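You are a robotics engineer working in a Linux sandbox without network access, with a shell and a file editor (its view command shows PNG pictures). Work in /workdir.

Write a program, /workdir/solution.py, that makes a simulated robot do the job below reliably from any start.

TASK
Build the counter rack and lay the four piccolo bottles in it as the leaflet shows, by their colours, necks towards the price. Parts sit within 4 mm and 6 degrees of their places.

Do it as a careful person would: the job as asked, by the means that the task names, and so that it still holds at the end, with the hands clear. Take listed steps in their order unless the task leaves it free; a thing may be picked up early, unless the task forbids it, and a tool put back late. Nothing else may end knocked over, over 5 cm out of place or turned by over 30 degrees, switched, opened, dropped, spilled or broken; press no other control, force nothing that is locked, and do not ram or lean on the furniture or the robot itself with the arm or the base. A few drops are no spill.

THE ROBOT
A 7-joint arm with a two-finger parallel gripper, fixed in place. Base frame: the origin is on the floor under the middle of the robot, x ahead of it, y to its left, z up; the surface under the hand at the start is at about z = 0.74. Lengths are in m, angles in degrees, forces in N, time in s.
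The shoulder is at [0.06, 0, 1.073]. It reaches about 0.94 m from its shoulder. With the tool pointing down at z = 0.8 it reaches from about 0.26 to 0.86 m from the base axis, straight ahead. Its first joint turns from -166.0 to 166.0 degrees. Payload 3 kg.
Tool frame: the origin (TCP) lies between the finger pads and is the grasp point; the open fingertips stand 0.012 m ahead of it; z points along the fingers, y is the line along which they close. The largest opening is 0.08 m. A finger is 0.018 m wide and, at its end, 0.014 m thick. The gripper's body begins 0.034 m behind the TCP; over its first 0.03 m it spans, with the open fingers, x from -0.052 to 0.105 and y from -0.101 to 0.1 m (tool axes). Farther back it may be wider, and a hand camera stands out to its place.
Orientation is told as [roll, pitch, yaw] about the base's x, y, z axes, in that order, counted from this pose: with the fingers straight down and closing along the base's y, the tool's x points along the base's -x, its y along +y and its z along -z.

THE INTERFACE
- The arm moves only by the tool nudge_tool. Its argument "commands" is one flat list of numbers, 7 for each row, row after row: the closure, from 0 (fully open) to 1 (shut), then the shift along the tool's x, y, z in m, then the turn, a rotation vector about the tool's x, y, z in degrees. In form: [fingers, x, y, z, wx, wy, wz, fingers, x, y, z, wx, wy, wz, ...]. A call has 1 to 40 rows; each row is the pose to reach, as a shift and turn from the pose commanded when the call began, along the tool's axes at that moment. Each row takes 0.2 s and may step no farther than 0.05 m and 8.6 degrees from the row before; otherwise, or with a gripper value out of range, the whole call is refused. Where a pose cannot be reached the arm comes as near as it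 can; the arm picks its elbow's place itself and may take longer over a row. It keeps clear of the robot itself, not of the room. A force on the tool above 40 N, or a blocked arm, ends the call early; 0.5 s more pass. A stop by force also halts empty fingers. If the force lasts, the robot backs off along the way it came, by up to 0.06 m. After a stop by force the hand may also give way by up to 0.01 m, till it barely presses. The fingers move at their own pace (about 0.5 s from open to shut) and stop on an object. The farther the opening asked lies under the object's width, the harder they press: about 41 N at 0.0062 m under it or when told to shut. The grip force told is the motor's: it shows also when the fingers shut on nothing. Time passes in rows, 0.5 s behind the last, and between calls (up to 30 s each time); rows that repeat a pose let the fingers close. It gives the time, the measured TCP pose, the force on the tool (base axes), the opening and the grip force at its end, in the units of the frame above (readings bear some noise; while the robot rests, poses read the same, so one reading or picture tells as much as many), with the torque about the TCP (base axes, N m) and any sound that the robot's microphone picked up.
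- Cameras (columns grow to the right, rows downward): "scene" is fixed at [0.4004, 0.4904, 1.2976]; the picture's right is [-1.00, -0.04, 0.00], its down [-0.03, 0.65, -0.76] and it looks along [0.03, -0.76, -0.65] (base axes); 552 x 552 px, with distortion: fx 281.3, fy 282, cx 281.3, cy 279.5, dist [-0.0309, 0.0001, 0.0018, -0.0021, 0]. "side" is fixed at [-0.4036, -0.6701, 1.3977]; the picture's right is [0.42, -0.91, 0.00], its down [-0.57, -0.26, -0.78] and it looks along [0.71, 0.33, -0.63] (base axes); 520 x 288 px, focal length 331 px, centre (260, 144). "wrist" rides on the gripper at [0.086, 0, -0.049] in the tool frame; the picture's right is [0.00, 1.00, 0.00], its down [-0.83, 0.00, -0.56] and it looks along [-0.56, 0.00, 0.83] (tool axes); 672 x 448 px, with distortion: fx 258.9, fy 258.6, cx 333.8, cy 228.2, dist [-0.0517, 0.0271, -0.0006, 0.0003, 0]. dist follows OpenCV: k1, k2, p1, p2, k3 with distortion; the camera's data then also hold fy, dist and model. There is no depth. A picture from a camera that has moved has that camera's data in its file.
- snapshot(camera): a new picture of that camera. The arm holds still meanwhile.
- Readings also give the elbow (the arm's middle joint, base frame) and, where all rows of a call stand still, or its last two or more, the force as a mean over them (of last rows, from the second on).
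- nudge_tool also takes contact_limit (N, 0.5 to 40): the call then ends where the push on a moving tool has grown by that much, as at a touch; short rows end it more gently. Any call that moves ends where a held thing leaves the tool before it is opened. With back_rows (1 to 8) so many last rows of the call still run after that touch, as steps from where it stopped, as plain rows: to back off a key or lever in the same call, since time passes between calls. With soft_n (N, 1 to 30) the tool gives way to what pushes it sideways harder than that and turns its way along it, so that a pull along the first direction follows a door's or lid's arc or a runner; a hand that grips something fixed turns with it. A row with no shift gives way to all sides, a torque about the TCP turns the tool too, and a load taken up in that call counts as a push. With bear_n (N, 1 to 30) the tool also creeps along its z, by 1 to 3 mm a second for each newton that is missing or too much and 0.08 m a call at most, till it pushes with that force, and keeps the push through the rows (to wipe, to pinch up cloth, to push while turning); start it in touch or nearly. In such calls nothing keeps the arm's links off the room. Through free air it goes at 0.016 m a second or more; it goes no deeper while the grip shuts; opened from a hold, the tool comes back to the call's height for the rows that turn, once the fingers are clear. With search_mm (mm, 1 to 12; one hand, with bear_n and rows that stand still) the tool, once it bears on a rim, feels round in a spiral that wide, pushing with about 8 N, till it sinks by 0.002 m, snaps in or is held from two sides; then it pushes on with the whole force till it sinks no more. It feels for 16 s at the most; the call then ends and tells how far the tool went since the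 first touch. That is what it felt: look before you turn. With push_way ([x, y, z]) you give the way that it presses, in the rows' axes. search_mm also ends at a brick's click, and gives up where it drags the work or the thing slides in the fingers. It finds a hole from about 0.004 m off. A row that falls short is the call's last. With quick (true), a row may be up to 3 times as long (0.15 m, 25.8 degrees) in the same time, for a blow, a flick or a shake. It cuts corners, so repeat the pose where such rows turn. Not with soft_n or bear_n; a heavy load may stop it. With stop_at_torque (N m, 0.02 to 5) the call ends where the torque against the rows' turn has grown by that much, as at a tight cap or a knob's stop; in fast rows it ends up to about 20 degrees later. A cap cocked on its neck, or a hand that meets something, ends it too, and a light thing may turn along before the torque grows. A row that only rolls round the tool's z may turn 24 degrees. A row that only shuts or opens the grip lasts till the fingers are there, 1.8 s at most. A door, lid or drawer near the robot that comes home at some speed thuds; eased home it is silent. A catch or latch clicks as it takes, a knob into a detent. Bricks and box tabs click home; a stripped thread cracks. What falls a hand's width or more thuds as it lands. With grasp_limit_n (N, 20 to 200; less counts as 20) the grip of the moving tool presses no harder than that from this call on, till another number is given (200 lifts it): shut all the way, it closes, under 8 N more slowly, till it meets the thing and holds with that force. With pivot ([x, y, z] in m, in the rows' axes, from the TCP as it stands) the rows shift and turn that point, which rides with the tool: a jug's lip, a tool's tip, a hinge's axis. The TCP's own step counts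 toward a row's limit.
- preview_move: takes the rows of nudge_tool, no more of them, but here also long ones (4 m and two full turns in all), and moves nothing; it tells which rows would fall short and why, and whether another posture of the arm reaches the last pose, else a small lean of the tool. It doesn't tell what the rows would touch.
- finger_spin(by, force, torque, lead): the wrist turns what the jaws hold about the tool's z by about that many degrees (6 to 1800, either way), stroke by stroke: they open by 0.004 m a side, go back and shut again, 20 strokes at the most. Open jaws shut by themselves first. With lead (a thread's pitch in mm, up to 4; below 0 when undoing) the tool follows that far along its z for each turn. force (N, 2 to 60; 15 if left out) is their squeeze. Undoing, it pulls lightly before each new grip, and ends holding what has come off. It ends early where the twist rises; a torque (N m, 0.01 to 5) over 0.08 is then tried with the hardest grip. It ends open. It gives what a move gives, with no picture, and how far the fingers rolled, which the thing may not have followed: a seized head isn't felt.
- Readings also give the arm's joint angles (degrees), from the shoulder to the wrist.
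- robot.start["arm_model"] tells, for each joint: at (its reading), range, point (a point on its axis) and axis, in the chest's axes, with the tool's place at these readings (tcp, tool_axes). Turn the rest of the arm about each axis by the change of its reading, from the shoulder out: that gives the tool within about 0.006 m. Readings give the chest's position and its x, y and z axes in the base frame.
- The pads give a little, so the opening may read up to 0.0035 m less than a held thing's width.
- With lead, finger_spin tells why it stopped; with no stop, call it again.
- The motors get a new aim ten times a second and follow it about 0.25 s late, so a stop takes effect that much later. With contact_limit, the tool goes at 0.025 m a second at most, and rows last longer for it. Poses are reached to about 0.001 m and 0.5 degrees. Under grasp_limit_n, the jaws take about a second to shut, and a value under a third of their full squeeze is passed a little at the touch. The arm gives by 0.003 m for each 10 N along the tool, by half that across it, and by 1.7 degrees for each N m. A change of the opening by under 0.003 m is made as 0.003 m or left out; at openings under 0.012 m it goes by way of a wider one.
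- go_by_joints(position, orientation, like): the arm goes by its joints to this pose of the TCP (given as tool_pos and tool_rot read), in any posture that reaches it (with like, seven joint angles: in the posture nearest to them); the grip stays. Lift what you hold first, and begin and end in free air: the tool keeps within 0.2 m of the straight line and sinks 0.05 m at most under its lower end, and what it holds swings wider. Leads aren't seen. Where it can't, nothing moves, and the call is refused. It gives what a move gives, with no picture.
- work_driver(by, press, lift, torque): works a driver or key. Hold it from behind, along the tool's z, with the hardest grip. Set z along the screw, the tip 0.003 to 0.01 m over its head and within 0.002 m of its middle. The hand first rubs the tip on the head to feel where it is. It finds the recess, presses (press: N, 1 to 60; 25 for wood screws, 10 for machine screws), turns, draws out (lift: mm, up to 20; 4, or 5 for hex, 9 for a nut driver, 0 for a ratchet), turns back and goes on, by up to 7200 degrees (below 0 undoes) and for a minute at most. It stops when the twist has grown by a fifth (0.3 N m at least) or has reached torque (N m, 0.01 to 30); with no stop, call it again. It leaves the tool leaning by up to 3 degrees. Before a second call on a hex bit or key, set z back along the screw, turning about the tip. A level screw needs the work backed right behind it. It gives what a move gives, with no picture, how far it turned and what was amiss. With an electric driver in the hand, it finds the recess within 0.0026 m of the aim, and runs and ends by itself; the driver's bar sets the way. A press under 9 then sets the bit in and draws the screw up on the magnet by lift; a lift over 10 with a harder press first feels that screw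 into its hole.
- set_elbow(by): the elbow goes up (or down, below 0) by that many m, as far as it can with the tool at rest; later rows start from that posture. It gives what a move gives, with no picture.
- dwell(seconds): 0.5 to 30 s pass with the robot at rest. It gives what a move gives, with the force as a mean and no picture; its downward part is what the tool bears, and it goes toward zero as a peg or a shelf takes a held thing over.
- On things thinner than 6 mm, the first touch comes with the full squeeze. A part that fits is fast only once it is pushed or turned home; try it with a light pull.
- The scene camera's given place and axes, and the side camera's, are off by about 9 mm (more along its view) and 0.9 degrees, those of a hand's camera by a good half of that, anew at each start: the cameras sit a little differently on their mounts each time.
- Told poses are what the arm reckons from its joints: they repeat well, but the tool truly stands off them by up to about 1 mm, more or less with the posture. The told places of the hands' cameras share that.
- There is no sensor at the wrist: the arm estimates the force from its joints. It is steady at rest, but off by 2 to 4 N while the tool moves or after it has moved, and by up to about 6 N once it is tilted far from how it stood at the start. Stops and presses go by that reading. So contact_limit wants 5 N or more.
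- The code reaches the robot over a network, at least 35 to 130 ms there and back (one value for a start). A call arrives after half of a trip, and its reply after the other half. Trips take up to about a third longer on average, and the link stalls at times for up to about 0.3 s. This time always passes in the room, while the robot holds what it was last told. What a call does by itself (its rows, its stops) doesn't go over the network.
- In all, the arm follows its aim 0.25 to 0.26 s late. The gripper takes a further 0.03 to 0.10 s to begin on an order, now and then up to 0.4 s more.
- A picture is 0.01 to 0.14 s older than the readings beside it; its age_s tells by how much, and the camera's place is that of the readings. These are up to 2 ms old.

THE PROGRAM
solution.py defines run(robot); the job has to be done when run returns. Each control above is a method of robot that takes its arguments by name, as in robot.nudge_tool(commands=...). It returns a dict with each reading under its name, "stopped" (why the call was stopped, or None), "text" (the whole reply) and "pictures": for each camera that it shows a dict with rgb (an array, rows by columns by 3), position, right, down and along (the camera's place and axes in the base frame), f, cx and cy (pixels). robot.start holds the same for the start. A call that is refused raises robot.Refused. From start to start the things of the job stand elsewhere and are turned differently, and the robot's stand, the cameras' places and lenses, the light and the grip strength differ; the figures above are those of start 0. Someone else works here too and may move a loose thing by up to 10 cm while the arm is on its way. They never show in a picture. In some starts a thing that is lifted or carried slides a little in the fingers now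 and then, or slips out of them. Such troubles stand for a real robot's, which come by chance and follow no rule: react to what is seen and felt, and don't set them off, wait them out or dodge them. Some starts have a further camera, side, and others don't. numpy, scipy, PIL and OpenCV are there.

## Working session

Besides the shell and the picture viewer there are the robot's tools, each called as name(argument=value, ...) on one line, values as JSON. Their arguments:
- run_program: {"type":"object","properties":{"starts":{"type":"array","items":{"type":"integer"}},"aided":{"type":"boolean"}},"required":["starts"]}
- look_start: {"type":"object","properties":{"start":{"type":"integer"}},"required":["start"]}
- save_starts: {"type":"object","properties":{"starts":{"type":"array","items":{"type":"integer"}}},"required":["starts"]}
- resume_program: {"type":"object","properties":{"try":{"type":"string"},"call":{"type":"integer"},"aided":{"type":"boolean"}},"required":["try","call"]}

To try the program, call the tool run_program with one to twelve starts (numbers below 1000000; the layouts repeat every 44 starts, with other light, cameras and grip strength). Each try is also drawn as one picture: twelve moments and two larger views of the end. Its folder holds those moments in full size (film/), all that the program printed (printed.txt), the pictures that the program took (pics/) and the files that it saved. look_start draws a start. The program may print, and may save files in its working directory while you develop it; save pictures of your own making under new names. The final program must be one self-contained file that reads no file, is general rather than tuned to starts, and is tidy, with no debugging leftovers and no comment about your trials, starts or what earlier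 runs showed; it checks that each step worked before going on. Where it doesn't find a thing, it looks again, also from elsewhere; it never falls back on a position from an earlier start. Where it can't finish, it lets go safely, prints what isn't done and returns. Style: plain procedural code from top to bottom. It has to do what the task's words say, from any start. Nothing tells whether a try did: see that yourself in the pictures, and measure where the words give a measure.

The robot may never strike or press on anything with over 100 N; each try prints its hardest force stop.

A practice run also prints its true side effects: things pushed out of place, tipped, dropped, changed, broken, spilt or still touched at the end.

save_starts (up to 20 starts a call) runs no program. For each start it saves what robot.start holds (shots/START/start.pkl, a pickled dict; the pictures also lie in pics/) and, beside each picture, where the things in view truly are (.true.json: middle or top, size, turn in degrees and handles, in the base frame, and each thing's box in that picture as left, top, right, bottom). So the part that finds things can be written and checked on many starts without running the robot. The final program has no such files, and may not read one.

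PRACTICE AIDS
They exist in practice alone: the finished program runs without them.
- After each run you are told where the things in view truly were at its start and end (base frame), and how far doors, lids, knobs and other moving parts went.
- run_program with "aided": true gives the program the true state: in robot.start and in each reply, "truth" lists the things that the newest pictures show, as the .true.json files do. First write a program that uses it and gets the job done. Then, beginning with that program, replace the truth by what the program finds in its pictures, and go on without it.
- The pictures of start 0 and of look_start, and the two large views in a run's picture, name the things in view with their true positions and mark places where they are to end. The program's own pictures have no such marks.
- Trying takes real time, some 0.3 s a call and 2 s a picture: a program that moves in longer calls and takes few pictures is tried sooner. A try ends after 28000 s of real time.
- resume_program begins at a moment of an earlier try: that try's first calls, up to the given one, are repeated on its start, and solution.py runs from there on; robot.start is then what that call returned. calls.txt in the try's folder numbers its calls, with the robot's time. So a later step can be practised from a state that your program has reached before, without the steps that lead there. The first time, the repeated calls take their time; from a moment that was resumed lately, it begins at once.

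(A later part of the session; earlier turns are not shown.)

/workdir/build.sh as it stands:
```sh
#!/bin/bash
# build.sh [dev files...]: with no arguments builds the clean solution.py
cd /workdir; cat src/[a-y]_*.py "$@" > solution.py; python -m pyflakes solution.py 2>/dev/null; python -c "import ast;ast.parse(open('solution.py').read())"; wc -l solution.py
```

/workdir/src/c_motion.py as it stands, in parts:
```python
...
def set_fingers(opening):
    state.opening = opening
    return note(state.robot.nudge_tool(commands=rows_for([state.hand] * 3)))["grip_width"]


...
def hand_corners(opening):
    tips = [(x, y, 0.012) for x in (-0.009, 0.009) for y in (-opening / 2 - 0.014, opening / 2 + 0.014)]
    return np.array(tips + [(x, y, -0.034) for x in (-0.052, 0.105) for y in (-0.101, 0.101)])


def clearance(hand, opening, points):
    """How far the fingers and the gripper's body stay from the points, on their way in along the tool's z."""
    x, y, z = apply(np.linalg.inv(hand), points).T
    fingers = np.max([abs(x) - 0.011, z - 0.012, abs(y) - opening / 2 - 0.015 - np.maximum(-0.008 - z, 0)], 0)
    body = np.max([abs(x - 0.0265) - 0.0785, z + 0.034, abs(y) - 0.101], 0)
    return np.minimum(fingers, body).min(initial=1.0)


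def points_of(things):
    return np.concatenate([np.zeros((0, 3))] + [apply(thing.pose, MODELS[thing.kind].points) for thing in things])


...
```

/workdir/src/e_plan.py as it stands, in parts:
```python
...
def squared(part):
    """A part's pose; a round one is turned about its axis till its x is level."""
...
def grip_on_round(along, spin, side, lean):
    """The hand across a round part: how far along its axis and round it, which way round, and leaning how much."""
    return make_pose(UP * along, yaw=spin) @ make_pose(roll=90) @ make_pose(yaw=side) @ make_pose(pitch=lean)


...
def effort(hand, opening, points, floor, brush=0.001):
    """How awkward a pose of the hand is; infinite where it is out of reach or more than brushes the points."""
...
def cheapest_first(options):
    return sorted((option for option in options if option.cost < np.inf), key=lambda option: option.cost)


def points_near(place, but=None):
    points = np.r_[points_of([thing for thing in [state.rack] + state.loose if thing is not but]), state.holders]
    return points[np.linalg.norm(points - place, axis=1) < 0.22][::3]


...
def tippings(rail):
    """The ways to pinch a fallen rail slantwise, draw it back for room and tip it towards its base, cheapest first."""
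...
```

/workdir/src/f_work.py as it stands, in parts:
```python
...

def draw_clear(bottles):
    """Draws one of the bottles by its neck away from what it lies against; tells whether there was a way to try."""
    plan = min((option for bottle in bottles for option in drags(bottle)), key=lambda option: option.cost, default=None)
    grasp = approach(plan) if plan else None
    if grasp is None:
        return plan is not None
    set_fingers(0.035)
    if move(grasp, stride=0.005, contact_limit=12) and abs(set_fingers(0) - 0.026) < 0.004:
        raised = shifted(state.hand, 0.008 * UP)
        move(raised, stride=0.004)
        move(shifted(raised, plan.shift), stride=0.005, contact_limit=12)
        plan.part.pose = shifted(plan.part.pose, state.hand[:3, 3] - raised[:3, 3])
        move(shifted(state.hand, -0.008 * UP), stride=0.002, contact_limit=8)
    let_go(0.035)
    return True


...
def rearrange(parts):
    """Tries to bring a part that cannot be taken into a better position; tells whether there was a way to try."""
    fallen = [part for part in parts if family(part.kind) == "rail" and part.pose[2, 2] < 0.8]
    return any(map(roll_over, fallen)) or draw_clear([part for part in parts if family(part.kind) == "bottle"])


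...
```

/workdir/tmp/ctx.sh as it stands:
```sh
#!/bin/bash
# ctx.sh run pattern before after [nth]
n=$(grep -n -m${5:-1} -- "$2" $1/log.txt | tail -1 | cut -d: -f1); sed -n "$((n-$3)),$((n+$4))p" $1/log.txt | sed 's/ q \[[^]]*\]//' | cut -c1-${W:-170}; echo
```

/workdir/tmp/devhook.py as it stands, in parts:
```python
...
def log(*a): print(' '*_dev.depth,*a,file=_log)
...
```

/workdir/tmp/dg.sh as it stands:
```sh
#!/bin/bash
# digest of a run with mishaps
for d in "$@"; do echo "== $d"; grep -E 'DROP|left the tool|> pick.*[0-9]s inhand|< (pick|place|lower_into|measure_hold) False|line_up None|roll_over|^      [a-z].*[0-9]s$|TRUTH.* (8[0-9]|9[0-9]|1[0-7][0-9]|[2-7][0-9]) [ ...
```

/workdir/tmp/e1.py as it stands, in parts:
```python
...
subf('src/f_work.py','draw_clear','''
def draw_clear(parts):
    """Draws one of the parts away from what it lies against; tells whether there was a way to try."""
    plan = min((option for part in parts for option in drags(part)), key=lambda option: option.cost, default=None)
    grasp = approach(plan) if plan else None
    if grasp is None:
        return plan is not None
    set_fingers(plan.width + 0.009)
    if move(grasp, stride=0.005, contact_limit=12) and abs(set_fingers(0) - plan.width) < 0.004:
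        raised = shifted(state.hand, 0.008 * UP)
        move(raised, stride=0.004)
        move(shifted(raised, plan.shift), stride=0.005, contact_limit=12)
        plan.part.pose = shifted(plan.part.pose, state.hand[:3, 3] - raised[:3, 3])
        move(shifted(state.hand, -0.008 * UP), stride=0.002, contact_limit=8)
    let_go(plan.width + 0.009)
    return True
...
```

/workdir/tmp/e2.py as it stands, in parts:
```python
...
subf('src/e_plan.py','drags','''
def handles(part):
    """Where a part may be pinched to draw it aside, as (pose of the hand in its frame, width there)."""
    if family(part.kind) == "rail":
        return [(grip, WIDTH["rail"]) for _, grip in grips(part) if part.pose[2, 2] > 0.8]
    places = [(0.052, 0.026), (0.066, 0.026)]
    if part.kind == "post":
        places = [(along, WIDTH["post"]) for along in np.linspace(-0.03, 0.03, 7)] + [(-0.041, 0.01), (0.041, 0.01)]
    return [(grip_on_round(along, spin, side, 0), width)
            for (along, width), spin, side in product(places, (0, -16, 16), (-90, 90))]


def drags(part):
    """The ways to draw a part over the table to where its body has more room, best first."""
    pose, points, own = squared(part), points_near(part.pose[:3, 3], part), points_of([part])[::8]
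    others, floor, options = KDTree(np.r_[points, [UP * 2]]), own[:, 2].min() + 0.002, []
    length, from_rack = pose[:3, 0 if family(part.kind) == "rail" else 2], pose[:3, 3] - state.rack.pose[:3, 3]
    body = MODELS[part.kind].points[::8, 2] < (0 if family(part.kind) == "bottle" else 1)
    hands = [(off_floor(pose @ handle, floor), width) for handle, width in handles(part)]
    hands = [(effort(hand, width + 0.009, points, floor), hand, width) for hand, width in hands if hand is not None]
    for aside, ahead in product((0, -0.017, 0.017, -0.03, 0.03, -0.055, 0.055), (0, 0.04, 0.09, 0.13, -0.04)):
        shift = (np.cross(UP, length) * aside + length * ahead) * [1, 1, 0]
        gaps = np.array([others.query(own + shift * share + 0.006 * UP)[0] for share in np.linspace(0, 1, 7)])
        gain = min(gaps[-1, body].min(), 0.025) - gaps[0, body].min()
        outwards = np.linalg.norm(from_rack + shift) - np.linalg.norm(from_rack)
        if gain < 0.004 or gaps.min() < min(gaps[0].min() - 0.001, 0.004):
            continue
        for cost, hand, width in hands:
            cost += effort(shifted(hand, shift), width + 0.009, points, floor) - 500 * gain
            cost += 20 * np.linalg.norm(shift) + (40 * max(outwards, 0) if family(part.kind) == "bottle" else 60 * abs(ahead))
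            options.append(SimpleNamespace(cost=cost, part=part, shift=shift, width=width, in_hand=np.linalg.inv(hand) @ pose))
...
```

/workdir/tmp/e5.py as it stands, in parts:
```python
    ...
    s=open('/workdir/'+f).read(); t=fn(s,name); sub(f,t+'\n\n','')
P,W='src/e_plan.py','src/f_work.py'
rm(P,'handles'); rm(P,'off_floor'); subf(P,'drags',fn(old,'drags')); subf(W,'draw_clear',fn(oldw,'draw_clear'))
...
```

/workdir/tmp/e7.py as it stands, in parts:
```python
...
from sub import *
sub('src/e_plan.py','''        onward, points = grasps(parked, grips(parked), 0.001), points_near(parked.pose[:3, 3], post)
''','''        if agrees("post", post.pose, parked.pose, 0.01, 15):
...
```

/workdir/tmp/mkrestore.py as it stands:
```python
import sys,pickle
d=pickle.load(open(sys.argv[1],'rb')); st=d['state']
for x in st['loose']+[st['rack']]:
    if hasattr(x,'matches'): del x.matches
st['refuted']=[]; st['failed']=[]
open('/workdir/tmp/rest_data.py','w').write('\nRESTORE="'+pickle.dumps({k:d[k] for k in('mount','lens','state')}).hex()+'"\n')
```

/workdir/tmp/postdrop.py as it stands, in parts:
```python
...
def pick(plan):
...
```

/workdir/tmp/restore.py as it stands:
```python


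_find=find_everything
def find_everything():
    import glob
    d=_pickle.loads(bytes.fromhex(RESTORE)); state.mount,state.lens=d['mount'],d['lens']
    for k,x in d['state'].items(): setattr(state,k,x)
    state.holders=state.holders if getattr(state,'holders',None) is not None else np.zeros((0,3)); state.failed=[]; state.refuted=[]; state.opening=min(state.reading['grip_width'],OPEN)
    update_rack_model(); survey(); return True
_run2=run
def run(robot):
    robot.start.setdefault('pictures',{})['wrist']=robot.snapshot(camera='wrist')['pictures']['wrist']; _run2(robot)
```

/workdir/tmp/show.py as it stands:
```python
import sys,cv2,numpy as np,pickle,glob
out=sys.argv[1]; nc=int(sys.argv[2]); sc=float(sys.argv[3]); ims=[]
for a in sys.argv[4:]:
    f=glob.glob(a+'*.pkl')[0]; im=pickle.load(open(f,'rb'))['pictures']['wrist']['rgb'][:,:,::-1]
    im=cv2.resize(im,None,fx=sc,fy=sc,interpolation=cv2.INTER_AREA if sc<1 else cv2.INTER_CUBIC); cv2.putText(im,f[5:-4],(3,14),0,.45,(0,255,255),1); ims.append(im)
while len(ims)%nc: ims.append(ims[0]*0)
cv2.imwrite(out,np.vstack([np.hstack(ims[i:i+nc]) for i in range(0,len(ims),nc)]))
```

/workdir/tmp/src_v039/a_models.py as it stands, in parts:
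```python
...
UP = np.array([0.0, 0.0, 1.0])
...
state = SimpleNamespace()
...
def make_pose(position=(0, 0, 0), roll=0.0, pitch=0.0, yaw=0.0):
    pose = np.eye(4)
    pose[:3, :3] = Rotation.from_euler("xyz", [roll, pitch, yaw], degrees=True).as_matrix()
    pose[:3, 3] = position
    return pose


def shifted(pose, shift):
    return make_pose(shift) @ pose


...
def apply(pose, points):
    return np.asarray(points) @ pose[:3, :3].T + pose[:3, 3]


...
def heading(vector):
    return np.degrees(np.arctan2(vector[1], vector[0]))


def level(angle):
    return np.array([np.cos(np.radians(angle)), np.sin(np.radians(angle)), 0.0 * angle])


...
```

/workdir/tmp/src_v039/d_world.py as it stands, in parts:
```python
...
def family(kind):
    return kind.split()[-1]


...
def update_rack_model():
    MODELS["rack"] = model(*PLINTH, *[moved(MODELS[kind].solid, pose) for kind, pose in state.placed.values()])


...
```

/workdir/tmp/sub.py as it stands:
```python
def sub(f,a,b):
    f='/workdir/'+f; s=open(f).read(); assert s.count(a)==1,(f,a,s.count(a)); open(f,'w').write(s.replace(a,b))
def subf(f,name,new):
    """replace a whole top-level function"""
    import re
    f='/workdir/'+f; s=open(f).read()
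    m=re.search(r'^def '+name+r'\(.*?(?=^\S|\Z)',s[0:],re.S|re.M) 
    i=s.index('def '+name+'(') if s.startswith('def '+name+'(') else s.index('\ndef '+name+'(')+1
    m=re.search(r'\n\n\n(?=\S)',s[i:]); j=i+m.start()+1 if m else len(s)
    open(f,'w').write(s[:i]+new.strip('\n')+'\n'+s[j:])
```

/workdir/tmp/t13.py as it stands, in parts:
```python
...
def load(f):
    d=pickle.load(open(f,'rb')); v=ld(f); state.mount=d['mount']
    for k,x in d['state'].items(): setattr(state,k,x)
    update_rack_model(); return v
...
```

```bash
cd /workdir; N=30 tmp/dg.sh runs/050_start182 runs/050_start183 runs/050_start189 | grep -v find_rack
```

```text
== runs/050_start182
 DROP 1 0.03 0.38
  TRUTH piccolo bottle [0.249, 0.462, 0.784] 85.0 85 110
 DROP 6 0.024 0.16
 < pick False 
 DROP 9 0.025 0.43
  TRUTH piccolo bottle [0.45, 0.63, 0.779] -123.0 87 144
== runs/050_start183
 DROP 0 0.036 0.57
  TRUTH piccolo bottle [0.576, 0.252, 0.767] 5.0 98 231
 DROP 6 0.06 0.45
  TRUTH low cradle rail [0.529, -0.078, 0.788] -106.0 48 144
      post(577.8 -8.6 808.9 | 176.6 3.4 -25.4) m-0.04/148s
 > pick plan -38.8 #2 o0.036000000000000004 post(577.8 -8.6 808.9 | 176.6 3.4 -25.4) m-0.04/148s inhand(-0.0 -0.0 17.0 | 0.0 
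 < pick False 
      post(573.9 -6.6 810.1 | 2.2 12.8 0.8) m+0.07/153s
      low rail(747.2 134.0 750.2 | 86.8 0.6 90.7) m-0.10/427s
 > pick plan -38.3 #2 o0.036000000000000004 post(573.9 -6.6 810.1 | 2.2 12.8 0.8) m+0.07/153s inhand(3.0 -0.0 16.7 | -170.3 -
   [304] it sank and bears again, or is held from two sides; the commanded pose is now the measured one 
  TRUTH low cradle rail [0.497, -0.065, 0.778] -125.0 90 26
 < best_plan None  
 > roll_over low rail(747.2 134.0 750.2 | 86.8 0.6 90.7) m-0.10/427s
 < roll_over True 
      low rail(485.2 -58.1 776.4 | 91.5 -9.3 55.1) m+0.06/350s
 < best_plan None  
 > roll_over low rail(485.2 -58.1 776.4 | 91.5 -9.3 55.1) m+0.06/350s
 < roll_over False 
 < best_plan None  
      low rail(484.7 -57.4 776.7 | 91.5 -9.2 55.1) m+0.08/191s
 < best_plan None  
 > roll_over low rail(484.7 -57.4 776.7 | 91.5 -9.2 55.1) m+0.08/191s
 < roll_over False 
 < best_plan None  
      low rail(485.1 -57.8 776.6 | 91.4 -9.2 55.1) m+0.08/197s
 < best_plan None  
 > roll_over low rail(485.1 -57.8 776.6 | 91.4 -9.2 55.1) m+0.08/197s
== runs/050_start189
 DROP 1 0.037 0.55
  TRUTH piccolo bottle [0.264, 0.516, 0.78] 40.0 89 171
 DROP 7 0.0 0.1
  TRUTH tall cradle rail [0.542, 0.2, 0.763] -49.0 90 48
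      tall rail(527.8 186.8 762.1 | 88.8 -0.7 131.2) m+0.24/471s
 < best_plan None  
 > roll_over tall rail(527.8 186.8 762.1 | 88.8 -0.7 131.2) m+0.24/471s
 < roll_over True 
 DROP 8 0.011 0.57
  TRUTH piccolo bottle [0.287, 0.536, 0.805] 44.0 70 32
      tall rail(415.4 492.4 838.3 | 13.0 -0.2 139.7) m+0.14/516s
 > pick plan -36.9 #7 o0.036 tall rail(415.4 492.4 838.3 | 13.0 -0.2 139.7) m+0.14/516s inhand(0.0 0.0 23.0 | -180.0 0.0 -180
 < pick False 
      pink bottle(286.9 535.0 805.4 | 69.6 0.9 35.0) m+0.17/324s
 > pick plan -28.3 #8 o0.061 pink bottle(286.9 535.0 805.4 | 69.6 0.9 35.0) m+0.17/324s inhand(-19.8 0.0 2.8 | -81.7 -15.8 87
 < pick False 
      pink bottle(286.8 535.0 804.9 | 69.4 0.9 34.9) m+0.10/101s
 > pick plan -26.3 #8 o0.061 pink bottle(286.8 535.0 804.9 | 69.4 0.9 34.9) m+0.10/101s inhand(-20.0 0.0 0.0 | -90.0 -24.0 90
 < pick False 
      pink bottle(286.8 535.1 804.5 | 69.3 0.9 34.9) m+0.11/105s
 > pick plan -24.2 #8 o0.061 pink bottle(286.8 535.1 804.5 | 69.3 0.9 34.9) m+0.11/105s inhand(19.8 -0.0 8.8 | -81.9 -7.9 -91
```

View /workdir/runs/050_start182/film.png

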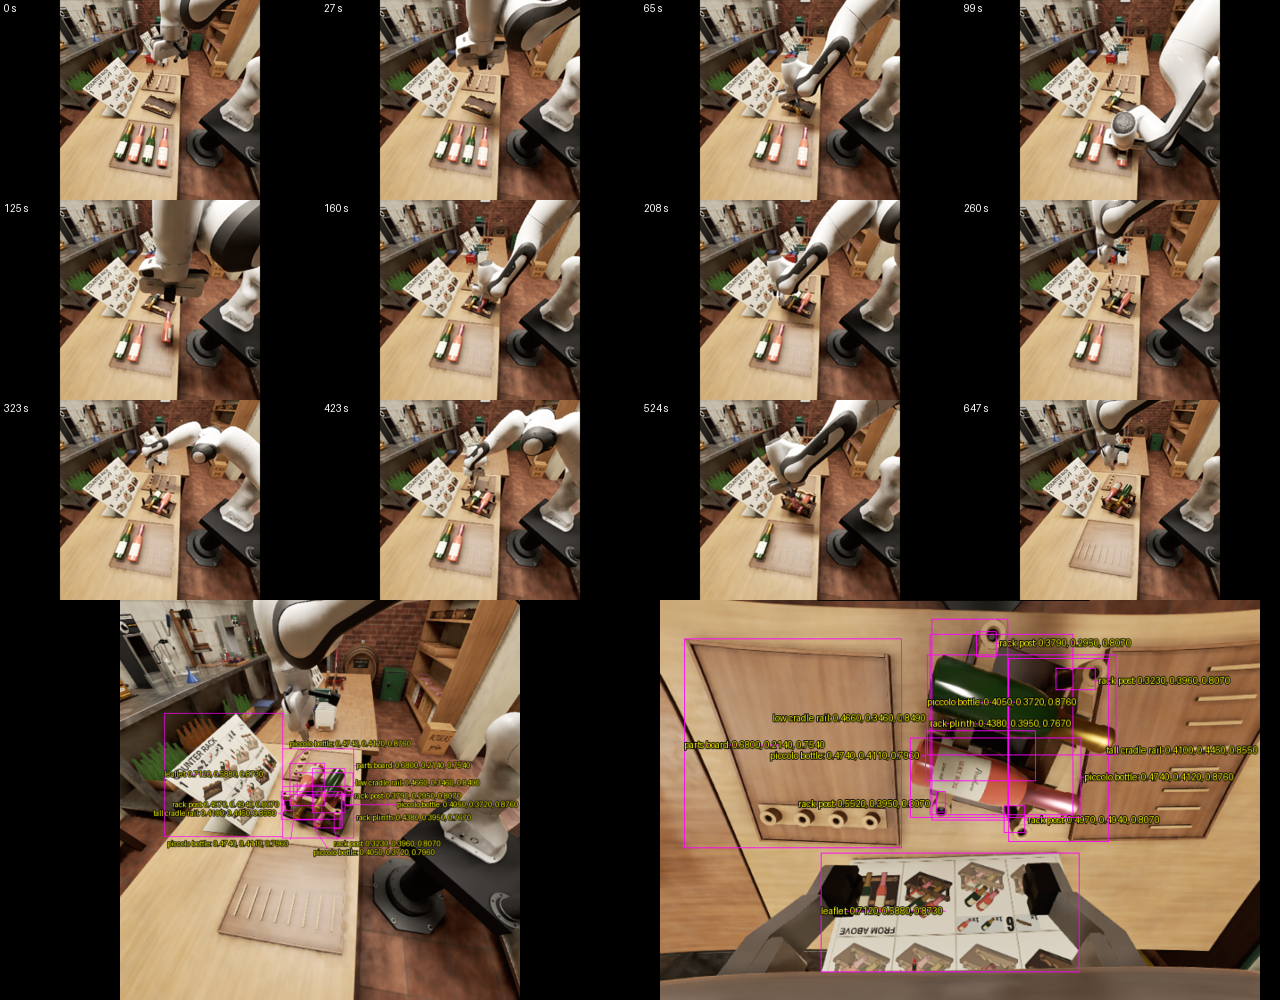

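View /workdir/runs/050_start183/film.png

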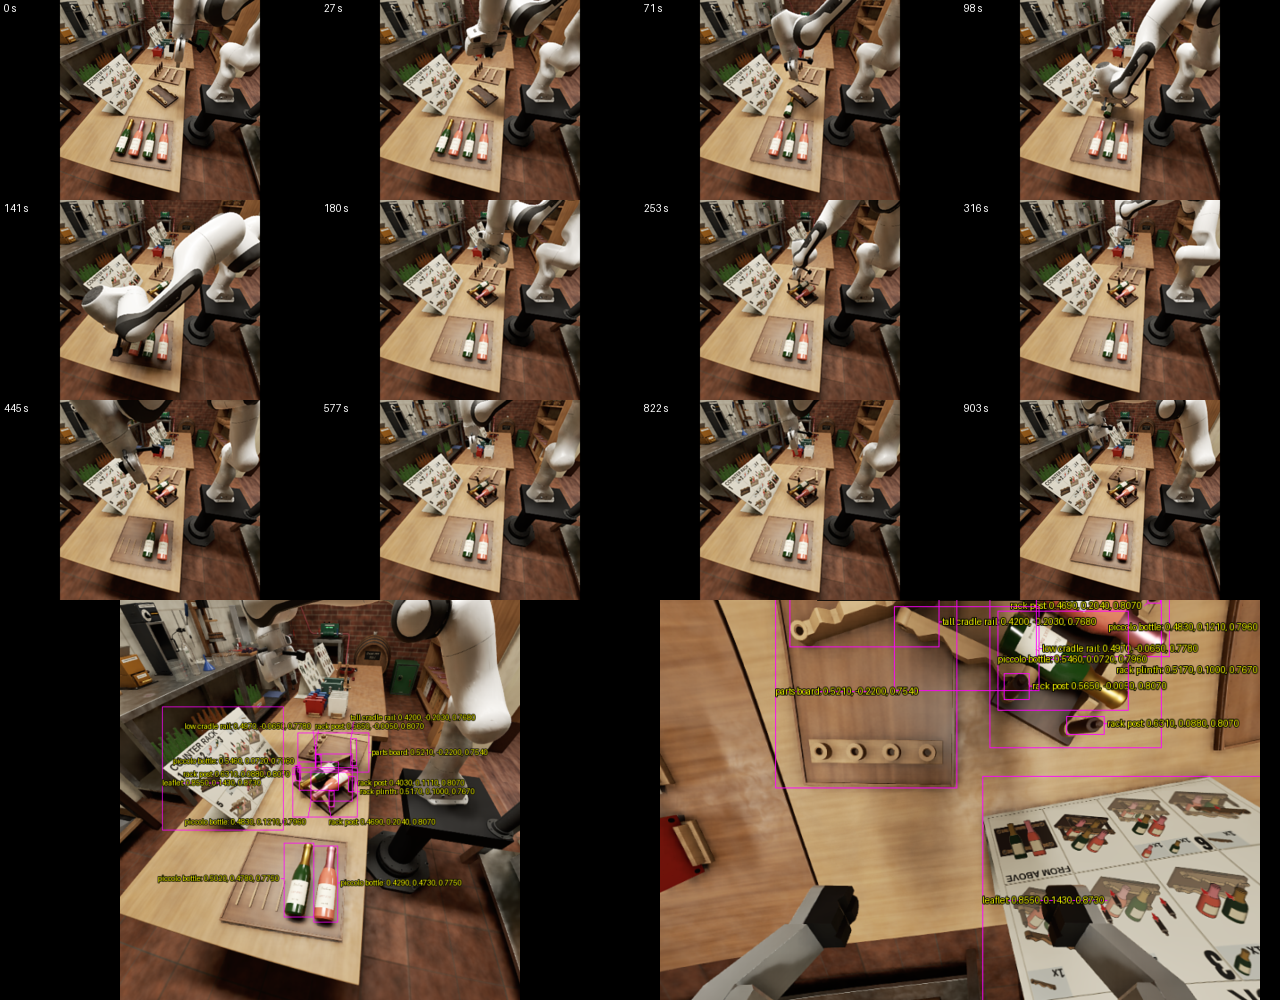

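```bash
cd /workdir; python - <<'E'
import glob,re
n=0
for d in sorted(glob.glob('runs/0[0-9][0-9]_*')):
    try: L=open(d+'/log.txt').read().split('\n')
    except: continue
    picks=sum('> pick' in l for l in L)
    n+=picks
    kind=None; w=None
    for i,l in enumerate(L):
        m=re.search(r'> pick.*?(green bottle|pink bottle|post|low rail|tall rail)',l)
        if m: kind=m.group(1); start=i
        if 'left the tool' in l:
            pos=re.search(r'\[([-\d., ]+)\] \[',l)
            nxt=[x.strip() for x in L[i:i+25] if 'TRUTH' in x][:1]
            print(d[5:],kind,'in',('place' if any('> place' in x for x in L[start:i]) else 'pick'),pos and pos.group(1),nxt)
print(n,'picks')
E
```

```text
012_start48 pink bottle in pick 0.0448, 0.6078, 0.813 []
012_start6 post in pick 0.7724, 0.2606, 0.8524 []
012_start6 green bottle in place 0.2116, 0.6091, 0.9346 ['TRUTH piccolo bottle [0.205, 0.557, 0.775] 26.0 93 33']
012_start6 green bottle in pick 0.193, 0.5727, 0.8124 []
012_start8 green bottle in pick 0.1493, 0.7229, 0.8125 []
014_start60 pink bottle in pick 0.1884, 0.6744, 0.8124 ['TRUTH piccolo bottle [0.197, 0.657, 0.775] 37.0 90 3']
026_start12 green bottle in pick 0.1765, 0.5294, 0.8259 ['TRUTH piccolo bottle [0.193, 0.513, 0.791] 29.0 80 6']
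030_start1 post in pick 0.7034, 0.3217, 0.8535 []
030_start1 tall rail in place 0.5343, 0.1954, 0.9073 []
030_start19 green bottle in pick 0.2172, 0.6665, 0.8132 []
030_start20 pink bottle in place 0.1347, 0.6565, 0.8713 ['TRUTH piccolo bottle [0.184, 0.659, 0.774] 49.0 93 36']
030_start21 pink bottle in pick 0.2769, 0.6876, 0.8133 []
030_start9 tall rail in pick 0.5747, 0.1136, 0.806 []
031_start24 low rail in place 0.6726, 0.1414, 0.898 []
031_start24 pink bottle in pick 0.1983, 0.6817, 0.8132 ['TRUTH piccolo bottle [0.251, 0.737, 0.775] 49.0 90 3']
031_start25 pink bottle in place 0.0795, 0.5017, 0.8758 ['TRUTH piccolo bottle [0.089, 0.486, 0.775] 41.0 90 4']
031_start27 green bottle in pick 0.1556, 0.625, 0.8128 []
038_start69 low rail in place 0.6305, 0.1322, 0.8931 ['TRUTH low cradle rail [0.634, 0.127, 0.762] -55.0 0 5']
038_start69 tall rail in pick 0.59, 0.0885, 0.8568 ['TRUTH tall cradle rail [0.6, 0.098, 0.768] -43.0 0 13']
038_start69 tall rail in pick 0.5991, 0.0981, 0.8072 []
038_start69 pink bottle in place 0.0809, 0.5019, 0.9056 ['TRUTH piccolo bottle [0.098, 0.48, 0.775] 43.0 90 8']
041_start142 post in place 0.4726, 0.3747, 0.9549 ['TRUTH rack post [0.619, 0.498, 0.75] 41.0 90 154']
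043_start144 post in place 0.4149, 0.2924, 0.9365 ['TRUTH rack post [0.4, 0.225, 0.76] 133.0 93 184']
043_start145 post in place 0.246, 0.4642, 0.8265 ['TRUTH rack post [0.412, 0.194, 0.01] 89.0 90 809']
047_start142 post in place 0.5028, 0.2698, 0.9377 ['TRUTH rack post [0.491, 0.286, 0.759] -161.0 111 103']
049_start160 green bottle in place 0.7531, 0.4115, 0.9004 ['TRUTH piccolo bottle [0.753, 0.402, 0.775] -1.0 90 3']
050_start186 green bottle in pick 0.1969, 0.5798, 0.8131 ['TRUTH piccolo bottle [0.207, 0.562, 0.775] 41.0 90 4']
1232 picks
```

```bash
cd /workdir; W=200 tmp/ctx.sh runs/043_start145 "left the tool" 42 6; W=200 tmp/ctx.sh runs/047_start142 "left the tool" 22 3
```

```text
  [228] pic 46
  < best_fit post(673.5 394.8 750.9 | 90.2 -0.3 14.7) m+0.10/102  
  [229] t 438.6 3  [0.6599, 0.4392, 0.8264] [-0.1, -24.1, -75.2] F [1.1, 0.2, -2.5] w 0.0359  
  [230] t 440.8 2 {'contact_limit': 14} [0.6658, 0.4268, 0.7941] [0.0, -23.6, -75.3] F [1.0, 1.5, -1.9] w 0.0359  
  [231] t 441.7 2 {'contact_limit': 14} [0.6651, 0.4264, 0.7952] [0.1, -23.6, -75.3] F [0.3, 1.3, -1.3] w 0.0359  
  [232] t 442.7 2 {'contact_limit': 14} [0.6649, 0.4274, 0.7938] [-0.1, -24.1, -75.2] F [1.4, 1.3, -0.9] w 0.0359  
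  [233] t 445.1 9 {'contact_limit': 12} [0.6684, 0.4149, 0.766] [0.5, -23.6, -75.5] F [2.1, 1.6, -1.7] w 0.0359 STOP stopped in row 8: the force on the tool changed by as much as was asked; the comman
  TRUTH leaflet [0.685, 0.617, 0.873] -41.0 0 6
  [234] pic 47
  < best_fit post(673.7 394.8 751.1 | 90.4 -0.3 14.7) m-0.02/156  
  [235] t 446.8 3  [0.6685, 0.4149, 0.7661] [-0.1, -23.5, -75.2] F [0.8, 1.9, -3.5] w 0.0178  
  [236] t 448.4 5  [0.6682, 0.4147, 0.8008] [-0.1, -23.5, -75.2] F [1.2, 2.9, -2.7] w 0.0178  
  [237] pic 48
   < best_fit post(673.5 394.7 786.1 | 90.6 0.0 14.5) m-0.09/146  
  < measure_hold True  (-13.1 0.0 21.7 | -65.9 -0.0 90.3)
 < pick True cpu0.3 
 > place 3
   [238] t 450.2 5  [0.6682, 0.4152, 0.9376] [-0.1, -23.5, -75.3] F [0.3, 1.7, -3.1] w 0.0178  
   [239] t 455.1 22  [0.3907, 0.4497, 0.9357] [0.3, 35.1, 66.9] F [1.2, 2.9, -2.4] w 0.0178  
   [240] t 458.1 12  [0.2444, 0.4675, 0.9371] [1.7, 65.9, 143.1] F [2.4, 0.6, -1.6] w 0.0178  
   [241] t 459.1 2  [0.2448, 0.4667, 0.9283] [-0.1, 66.0, 141.4] F [2.3, 2.0, -3.0] w 0.0178  
   [242] pic 49
    < best_fit post(255.6 458.2 910.7 | -179.0 0.5 -128.6) m+0.03/151  
   < measure_hold True  (-10.5 -0.0 19.7 | -65.0 -0.1 90.4)
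   < best_fit rack(369.2 439.4 740.3 | -0.0 -0.0 141.2) m+0.15/651  
   [243] t 461.3 6  [0.2447, 0.4649, 0.8474] [1.7, 65.1, 142.9] F [1.2, 2.6, -2.2] w 0.0178  
   [244] t 462.3 2  [0.2458, 0.4666, 0.8475] [0.8, 64.8, 142.0] F [2.0, 1.4, -2.2] w 0.0178  
   [245] t 463.2 2  [0.2447, 0.4661, 0.8473] [0.7, 64.8, 142.0] F [2.3, 2.0, -2.1] w 0.0178  
   [246] pic 50
    < best_fit post(253.6 459.2 830.9 | 176.3 0.4 -128.8) m+0.11/146  
   < measure_hold True  (-10.1 -0.3 17.1 | -68.5 -0.2 90.7)
   < best_fit rack(369.2 439.7 740.3 | -0.2 0.1 141.3) m+0.13/911  
   [247] t 464.6 2  [0.2455, 0.4653, 0.8448] [1.3, 68.4, 142.5] F [1.7, 3.1, -3.3] w 0.0178  
   [248] pic 51
    < best_fit post(255.1 457.7 828.7 | 179.8 0.2 -128.8) m+0.09/145  
   < measure_hold True  (-10.4 -0.2 17.3 | -68.6 -0.2 90.7)
   < best_fit rack(369.1 439.9 740.2 | -0.2 0.0 141.4) m+0.15/900  
   [249] t 466.0 2  [0.2453, 0.4657, 0.841] [1.8, 69.3, 142.9] F [0.3, 2.1, 4.5] w 0.0178  
   [250] t 467.0 2  [0.2457, 0.4648, 0.8414] [1.4, 68.6, 143.1] F [-0.2, 1.2, 7.1] w 0.0178  
   [251] t 468.0 2  [0.2453, 0.4658, 0.841] [0.8, 68.7, 142.0] F [0.7, 2.0, 10.5] w 0.0178  
  < line_up (245.6 465.2 823.0 | 178.7 -68.6 -37.3)  
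  > lower_into (245.6 465.2 823.0 | 178.7 -68.6 -37.3)
   [252] t 469.1 8 {'contact_limit': 10} [0.246, 0.4642, 0.8265] [1.2, 68.4, 142.4] F [1.4, 2.2, -2.7] w 0.0 STOP stopped in row 4: the held thing left the tool; the commanded pose is now the measured
  < lower_into True cpu0.0 
 < place False cpu1.2 
 [253] t 470.7 5  [0.2458, 0.464, 0.9504] [1.1, 68.2, 142.3] F [1.2, 1.4, -3.6] w 0.0  
 [254] t 472.2 3  [0.2458, 0.464, 0.9504] [1.1, 68.3, 142.3] F [1.1, 1.4, -3.6] w 0.0795  
 > inspect_rack
  [255] t 473.2 2  [0.246, 0.4639, 0.9898] [1.1, 68.2, 142.3] F [0.9, 1.0, -1.6] w 0.0795  

 < best_plan plan 21.1 #4 o0.036000000000000004 post(664.4 196.3 772.7 | 89.8 -0.9 -44.3) m+0.06/51s inhand(-22.6 0.0 10.6 | -66.0 0.0 90.0)  
 > pick plan 21.1 #4 o0.036000000000000004 post(664.4 196.3 772.7 | 89.8 -0.9 -44.3) m+0.06/51s inhand(-22.6 0.0 10.6 | -66.0 0.0 90.0)
  [39] t 469.4 22  [0.6952, 0.2279, 1.0595] [0.5, -11.9, 168.2] F [-0.8, 2.6, -0.3] w 0.08  
  [40] t 471.8 9  [0.7035, 0.2365, 1.0496] [-0.3, -24.2, -134.4] F [0.6, 1.5, -0.4] w 0.08  
  [41] t 480.9 7 {'contact_limit': 14} [0.703, 0.2359, 0.8417] [0.0, -24.2, -134.3] F [-0.8, 1.0, -0.5] w 0.08  
  [42] pic 11
  < best_fit post(665.5 196.6 772.7 | 89.8 -0.8 -44.3) m-0.04/97  
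  [43] t 482.4 3  [0.703, 0.236, 0.8417] [0.0, -24.2, -134.2] F [-0.8, 0.9, -0.5] w 0.0363  
  [44] t 484.6 2 {'contact_limit': 14} [0.6948, 0.226, 0.8098] [0.0, -24.2, -134.2] F [0.1, 0.9, 0.2] w 0.0363  
  [45] t 485.6 2 {'contact_limit': 14} [0.6948, 0.2261, 0.8099] [0.0, -24.2, -134.2] F [0.1, 0.9, 0.3] w 0.0363  
  [46] t 486.5 2 {'contact_limit': 14} [0.6941, 0.2266, 0.809] [0.0, -24.2, -134.7] F [0.3, 1.2, -0.5] w 0.0363  
  [47] t 488.9 9 {'contact_limit': 12} [0.6829, 0.2143, 0.7735] [0.0, -24.2, -134.2] F [-0.5, 1.6, 0.4] w 0.0363  
  [48] pic 12
  < best_fit post(665.7 197.1 773.1 | 90.1 -0.8 -44.0) m-0.10/147  
  [49] t 490.4 3  [0.6829, 0.2143, 0.7735] [0.0, -24.2, -134.2] F [-0.6, 1.7, 0.4] w 0.0189  
  [50] t 492.0 5  [0.6828, 0.2143, 0.8084] [0.0, -24.2, -134.2] F [0.6, 1.4, 0.0] w 0.0189  
  [51] pic 13
   < best_fit post(665.8 196.9 808.3 | 89.9 -0.0 -44.4) m-0.10/135  
  < measure_hold True  (-22.2 -0.0 10.1 | -65.9 -0.1 90.2)
 < pick True cpu0.3 
 > place 4
   [52] t 493.8 5  [0.6827, 0.2149, 0.9378] [0.0, -24.2, -134.2] F [-1.3, 1.2, -1.4] w 0.0189  
   [53] t 497.3 22  [0.5028, 0.2698, 0.9377] [-0.1, 16.0, 123.4] F [-0.4, 2.1, 0.9] w 0.0 STOP stopped in row 16: the held thing left the tool; the commanded pose is now the measured one 
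  < line_up None  
 < place False cpu0.0 
 [54] t 498.3 2  [0.5027, 0.2701, 0.9499] [0.0, 16.0, 123.5] F [-0.3, 1.7, 0.0] w 0.0  
```

```bash
cd /workdir; cp -r src tmp/src_v050; cat > tmp/e8.py <<'E'
import sys; sys.path.insert(0,'tmp')
from sub import *
subf('src/e_plan.py','drags','''
def handles(part):
    """The grips by which a part can be drawn along: a bottle's neck, or a rail's ends, whichever side is up."""
    if family(part.kind) == "rail":
        return [make_pose((end, 0, 0.011), roll=roll) @ make_pose(-0.004 * UP, yaw=side)
                for end, roll, side in product((-0.096, 0.096), range(0, 360, 90), (0, 180))]
    return [grip_on_round(along, spin, side, 0) for along, spin, side in product((0.052, 0.066), (0, -16, 16), (-90, 90))]


def drags(part):
    """The ways to draw a hemmed-in part by one end to where there is more room, best first."""
    pose, points, own = squared(part), points_near(part.pose[:3, 3], part), points_of([part])[::8]
    others, floor, options = KDTree(np.r_[points, [UP * 2]]), own[:, 2].min() + 0.002, []
    enough, from_rack = 0.08 if family(part.kind) == "rail" else 0.025, pose[:3, 3] - state.rack.pose[:3, 3]
    for grip, aside, ahead in product(handles(part), (0, -0.03, 0.03, -0.055, 0.055), (0, 0.04, 0.09, 0.13, -0.04)):
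        hand = pose @ grip
        way = level(heading(hand[:3, 3] - pose[:3, 3]))
        shift, body = way * ahead + np.cross(UP, way) * aside, (own - pose[:3, 3]) @ way < 0
        cost = effort(hand, 0.035, points, floor) + effort(shifted(hand, shift), 0.035, points, floor)
        if cost == np.inf:
            continue
        gaps = np.array([others.query(own + shift * share + 0.006 * UP)[0] for share in np.linspace(0, 1, 7)])
        gain = min(gaps[-1, body].min(), enough) - gaps[0, body].min()
        outwards = np.linalg.norm(from_rack + shift) - np.linalg.norm(from_rack)
        if gain > 0.004 and gaps.min() > min(gaps[0].min() - 0.001, 0.004):
            cost += 20 * np.linalg.norm(shift) + 40 * max(outwards, 0) - 500 * gain
            options.append(SimpleNamespace(cost=cost, part=part, shift=shift, in_hand=np.linalg.inv(grip)))
    return cheapest_first(options)
''')
sub('src/f_work.py','''def draw_clear(bottles):
    """Draws one of the bottles by its neck away from what it lies against; tells whether there was a way to try."""
    plan = min((option for bottle in bottles for option in drags(bottle)), key=lambda option: option.cost, default=None)''','''def draw_clear(parts):
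    """Draws one of the parts away from what it lies against; tells whether there was a way to try."""
    plan = min((option for part in parts for option in drags(part)), key=lambda option: option.cost, default=None)''')
sub('src/f_work.py','abs(set_fingers(0) - 0.026) < 0.004','0.018 < set_fingers(0) < 0.03')
sub('src/f_work.py','draw_clear([part for part in parts if family(part.kind) == "bottle"])','draw_clear([part for part in parts if part.kind != "post"])')
E
python tmp/e8.py; grep -n "roll_over low rail(485.2" -B12 runs/050_start183/log.txt | grep "\[3\|pic" | cut -c1-120; cat tmp/h.py
```

```text
import sys,glob,pickle,time,types,os
import numpy as np,cv2
S=types.ModuleType('S')
exec(compile(''.join(open(f).read() for f in sorted(glob.glob('/workdir/src/[a-y]_*.py'))),'S','exec'),S.__dict__)
globals().update({k:v for k,v in S.__dict__.items() if not k.startswith('__')})
def hand_from(pic):
    A=np.array([pic['right'],pic['down'],pic['along']]).T; B=np.array([[0,1,0],[-.8269,0,-.5623],[-.5623,0,.8269]]).T
    H=np.eye(4); H[:3,:3]=Rotation.from_matrix(A@B.T).as_matrix(); H[:3,3]=pic['position']-H[:3,:3]@[.0849,0.0006,-.0492]; return H
def ld(f):
    r=pickle.load(open(glob.glob(f+'*.pkl' if not f.endswith('.pkl') else f)[0],'rb')); pic=r['pictures']['wrist']; L=r.get('last')
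    H=make_pose(L['tool_pos'],*L['tool_rot'])@FINGERS_DOWN if L else hand_from(pic)
    state.lens=r['lens'] if 'lens' in r else np.linalg.inv(H)@told_pose(pic); v=make_view(pic,H,L['grip_width'] if L else .08); v.rgb=pic['rgb']; v.name=f
    v.truth=[t for t in (r.get('truth') or (L or {}).get('truth') or []) if any(k in t['name'] for k in('rack','cradle','piccolo'))]
    return v
def true_things(v):
    out=[]; b=iter(['green','pink','pink','green'])
    for t in v.truth:
        c=np.array(t['centre']); n=t['name']
        if 'plinth' in n: k,p='rack',make_pose(c-[0,0,.027],yaw=t['yaw'])
        elif 'post' in n: k,p='post',make_pose(c)
        elif 'rail' in n: k=n.replace('cradle ',''); p=make_pose(c-[0,0,t['size'][2]/2],yaw=t['yaw'])
        else: k,p=next(b)+' bottle',make_pose(c,pitch=90,yaw=t['yaw']-90)
        out.append(SimpleNamespace(kind=k,pose=p,tilt=t['tilt']))
    return out
def draw(v,things,sc=2,screens=(),im=None):
    if im is None: im=cv2.resize(v.rgb[:,:,::-1],None,fx=sc,fy=sc,interpolation=cv2.INTER_CUBIC)
    for t in things:
        p,n,w=outline(v,t.kind,t.pose,list(screens)+faces_of([o for o in things if o is not t]))
        for q in project(v,apply(t.pose,p)): cv2.circle(im,tuple(int(x) for x in np.rint(((q+.5)*sc-.5)*8)),5,(255,255,0),-1,cv2.LINE_AA,3)
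    return im
np.set_printoptions(suppress=True,linewidth=200,precision=3)
state.mount=np.zeros(6)
```

```bash
cd /workdir; n=$(grep -n "roll_over low rail(485.2" runs/050_start183/log.txt | head -1| cut -d: -f1); sed -n "$((n-3)),$((n+14))p" runs/050_start183/log.txt | cut -c1-140
```

```text
      tall rail(419.2 -204.4 747.3 | -0.2 0.1 97.0) m+0.16/240
      low rail(485.2 -58.1 776.4 | 91.5 -9.3 55.1) m+0.06/350s
 < best_plan None  
 > roll_over low rail(485.2 -58.1 776.4 | 91.5 -9.3 55.1) m+0.06/350s
 < roll_over False cpu0.1 
 > draw_clear []
 < draw_clear False cpu0.0 
 < best_plan None  
 [331] t 813.1 3  [0.6346, -0.1018, 1.0843] [-0.2, 19.9, -9.2] F [0.7, 0.1, 1.5] w 0.08 q [-3, 19, -8, 89, 2, 92, -2]  
 > inspect_rack
  [332] t 815.5 9  [0.531, 0.1753, 0.9898] [-0.1, 12.0, 12.2] F [0.9, -1.6, -0.4] w 0.08 q [14, 4, 6, 124, 1, 64, 7]  
  [333] pic 87
  [334] t 817.3 5  [0.5604, 0.0374, 0.9879] [0.2, 12.0, 12.3] F [2.3, 1.0, 1.1] w 0.08 q [6, 4, -1, 124, -2, 64, -7]  
  [335] pic 88
  < best_fit rack(516.6 99.8 739.7 | -0.0 -0.3 144.5) m+0.16/922  
  > check_place 0 [view, view]
   < best_fit green bottle(547.1 72.1 795.2 | 89.9 0.0 144.5) m+0.19/135  
   < best_fit rack(516.6 99.8 739.7 | -0.0 -0.3 144.5) m+0.17/786  
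```

```bash
cd /workdir; export OMP_NUM_THREADS=1; cat > tmp/t24.py <<'E'
import sys; sys.path.insert(0,'tmp')
from h import *
d=pickle.load(open(sys.argv[1],'rb')); state.mount,state.lens=d['mount'],d['lens']
for k,x in d['state'].items(): setattr(state,k,x)
update_rack_model()
for p in state.loose:
    if family(p.kind)=='rail':
        t=time.time(); o=drags(p); print(p.kind,p.pose[:3,3],len(o),time.time()-t,len(tippings(p)))
        for x in o[:4]:
            q=SimpleNamespace(**vars(p)); q.pose=shifted(p.pose,x.shift); state.loose=[q if y is p else y for y in state.loose]
            print('  ',round(x.cost,1),x.shift,(p.pose@np.linalg.inv(x.in_hand))[:3,3],len(tippings(q))); state.loose=[p if y is q else y for y in state.loose]
E
python tmp/t24.py runs/050_start183/087.pkl;  python tmp/mkrestore.py runs/050_start183/087.pkl && ./build.sh tmp/devhook.py tmp/restore.py tmp/rest_data.py
```

```text
tall rail [ 0.419 -0.204  0.747] 27 0.25264763832092285 44
   -28.1 [-0.039 -0.136  0.   ] [ 0.431 -0.3    0.762] 84
   -26.7 [-0.014 -0.133  0.   ] [ 0.431 -0.3    0.762] 84
   -26.2 [-0.039 -0.136  0.   ] [ 0.431 -0.3    0.762] 84
   -24.8 [-0.014 -0.133  0.   ] [ 0.431 -0.3    0.762] 84
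low rail [ 0.485 -0.058  0.776] 0 0.0751657485961914 0
1464 solution.py
```

```bash
cd /workdir; export OMP_NUM_THREADS=1; cat >> tmp/t24.py <<'E'
p=[p for p in state.loose if p.kind=='low rail'][0]
pts=points_near(p.pose[:3,3],p); floor=points_of([p])[:,2].min()+.002
for end in(-.096,-.07,0,.07,.096):
  for roll in (90,270):
    for side in (0,180):
      for pitch in (0,-15,15):
        hand=p.pose@make_pose((end,0,.011),roll=roll)@make_pose(-.004*UP,yaw=side,pitch=pitch)
        if hand[2,2]<0: print(end,side,pitch,hand[:3,3],round(clearance(hand,.035,pts),4),round(apply(hand,hand_corners(.035))[:,2].min()-floor,4),effort(hand,.035,pts,floor))
E
python tmp/t24.py runs/050_start183/087.pkl | tail -31; python tmp/show.py tmp/a.png 2 1 runs/050_start183/086 runs/050_start183/088
```

```text
low rail [ 0.485 -0.058  0.776] 0 0.0756986141204834 0
-0.096 0 0 [ 0.44  -0.143  0.765] -0.0101 0.0017 inf
-0.096 0 -15 [ 0.44  -0.143  0.765] -0.0076 0.0022 inf
-0.096 0 15 [ 0.44  -0.143  0.765] -0.0106 0.0004 inf
-0.096 180 0 [ 0.44  -0.143  0.765] -0.0101 0.0017 inf
-0.096 180 -15 [ 0.44  -0.143  0.765] -0.0231 0.0004 inf
-0.096 180 15 [ 0.44  -0.143  0.765] -0.0076 0.0022 inf
-0.07 0 0 [ 0.454 -0.122  0.769] 0.0028 0.0059 4.340788851091602
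-0.07 0 -15 [ 0.454 -0.122  0.769] 0.0028 0.0063 3.9915751741151357
-0.07 0 15 [ 0.454 -0.122  0.769] -0.001 0.0045 inf
-0.07 180 0 [ 0.454 -0.122  0.769] -0.0004 0.0059 6.035753101994341
-0.07 180 -15 [ 0.454 -0.122  0.769] -0.0216 0.0045 inf
-0.07 180 15 [ 0.454 -0.122  0.769] 0.0028 0.0063 3.3837379361036675
0 0 0 [ 0.494 -0.065  0.78 ] -0.0112 0.0171 inf
0 0 -15 [ 0.494 -0.065  0.78 ] -0.0306 0.0176 inf
0 0 15 [ 0.494 -0.065  0.78 ] 0.0044 0.0158 6.15617020132175
0 180 0 [ 0.494 -0.065  0.78 ] 0.0022 0.0171 3.861287993912729
0 180 -15 [ 0.494 -0.065  0.78 ] -0.0093 0.0158 inf
0 180 15 [ 0.494 -0.065  0.78 ] -0.0093 0.0176 inf
0.07 0 0 [ 0.533 -0.008  0.791] -0.0227 0.0284 inf
0.07 0 -15 [ 0.533 -0.008  0.791] -0.0284 0.0289 inf
0.07 0 15 [ 0.533 -0.008  0.791] -0.0137 0.0271 inf
0.07 180 0 [ 0.533 -0.008  0.791] -0.0227 0.0284 inf
0.07 180 -15 [ 0.533 -0.008  0.791] -0.0124 0.0271 inf
0.07 180 15 [ 0.533 -0.008  0.791] -0.0284 0.0289 inf
0.096 0 0 [0.548 0.013 0.796] -0.0227 0.0326 inf
0.096 0 -15 [0.548 0.013 0.796] -0.0217 0.033 inf
0.096 0 15 [0.548 0.013 0.796] -0.0204 0.0312 inf
0.096 180 0 [0.548 0.013 0.796] -0.0227 0.0326 inf
0.096 180 -15 [0.548 0.013 0.796] -0.0204 0.0312 inf
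0.096 180 15 [0.548 0.013 0.796] -0.0217 0.033 inf
```

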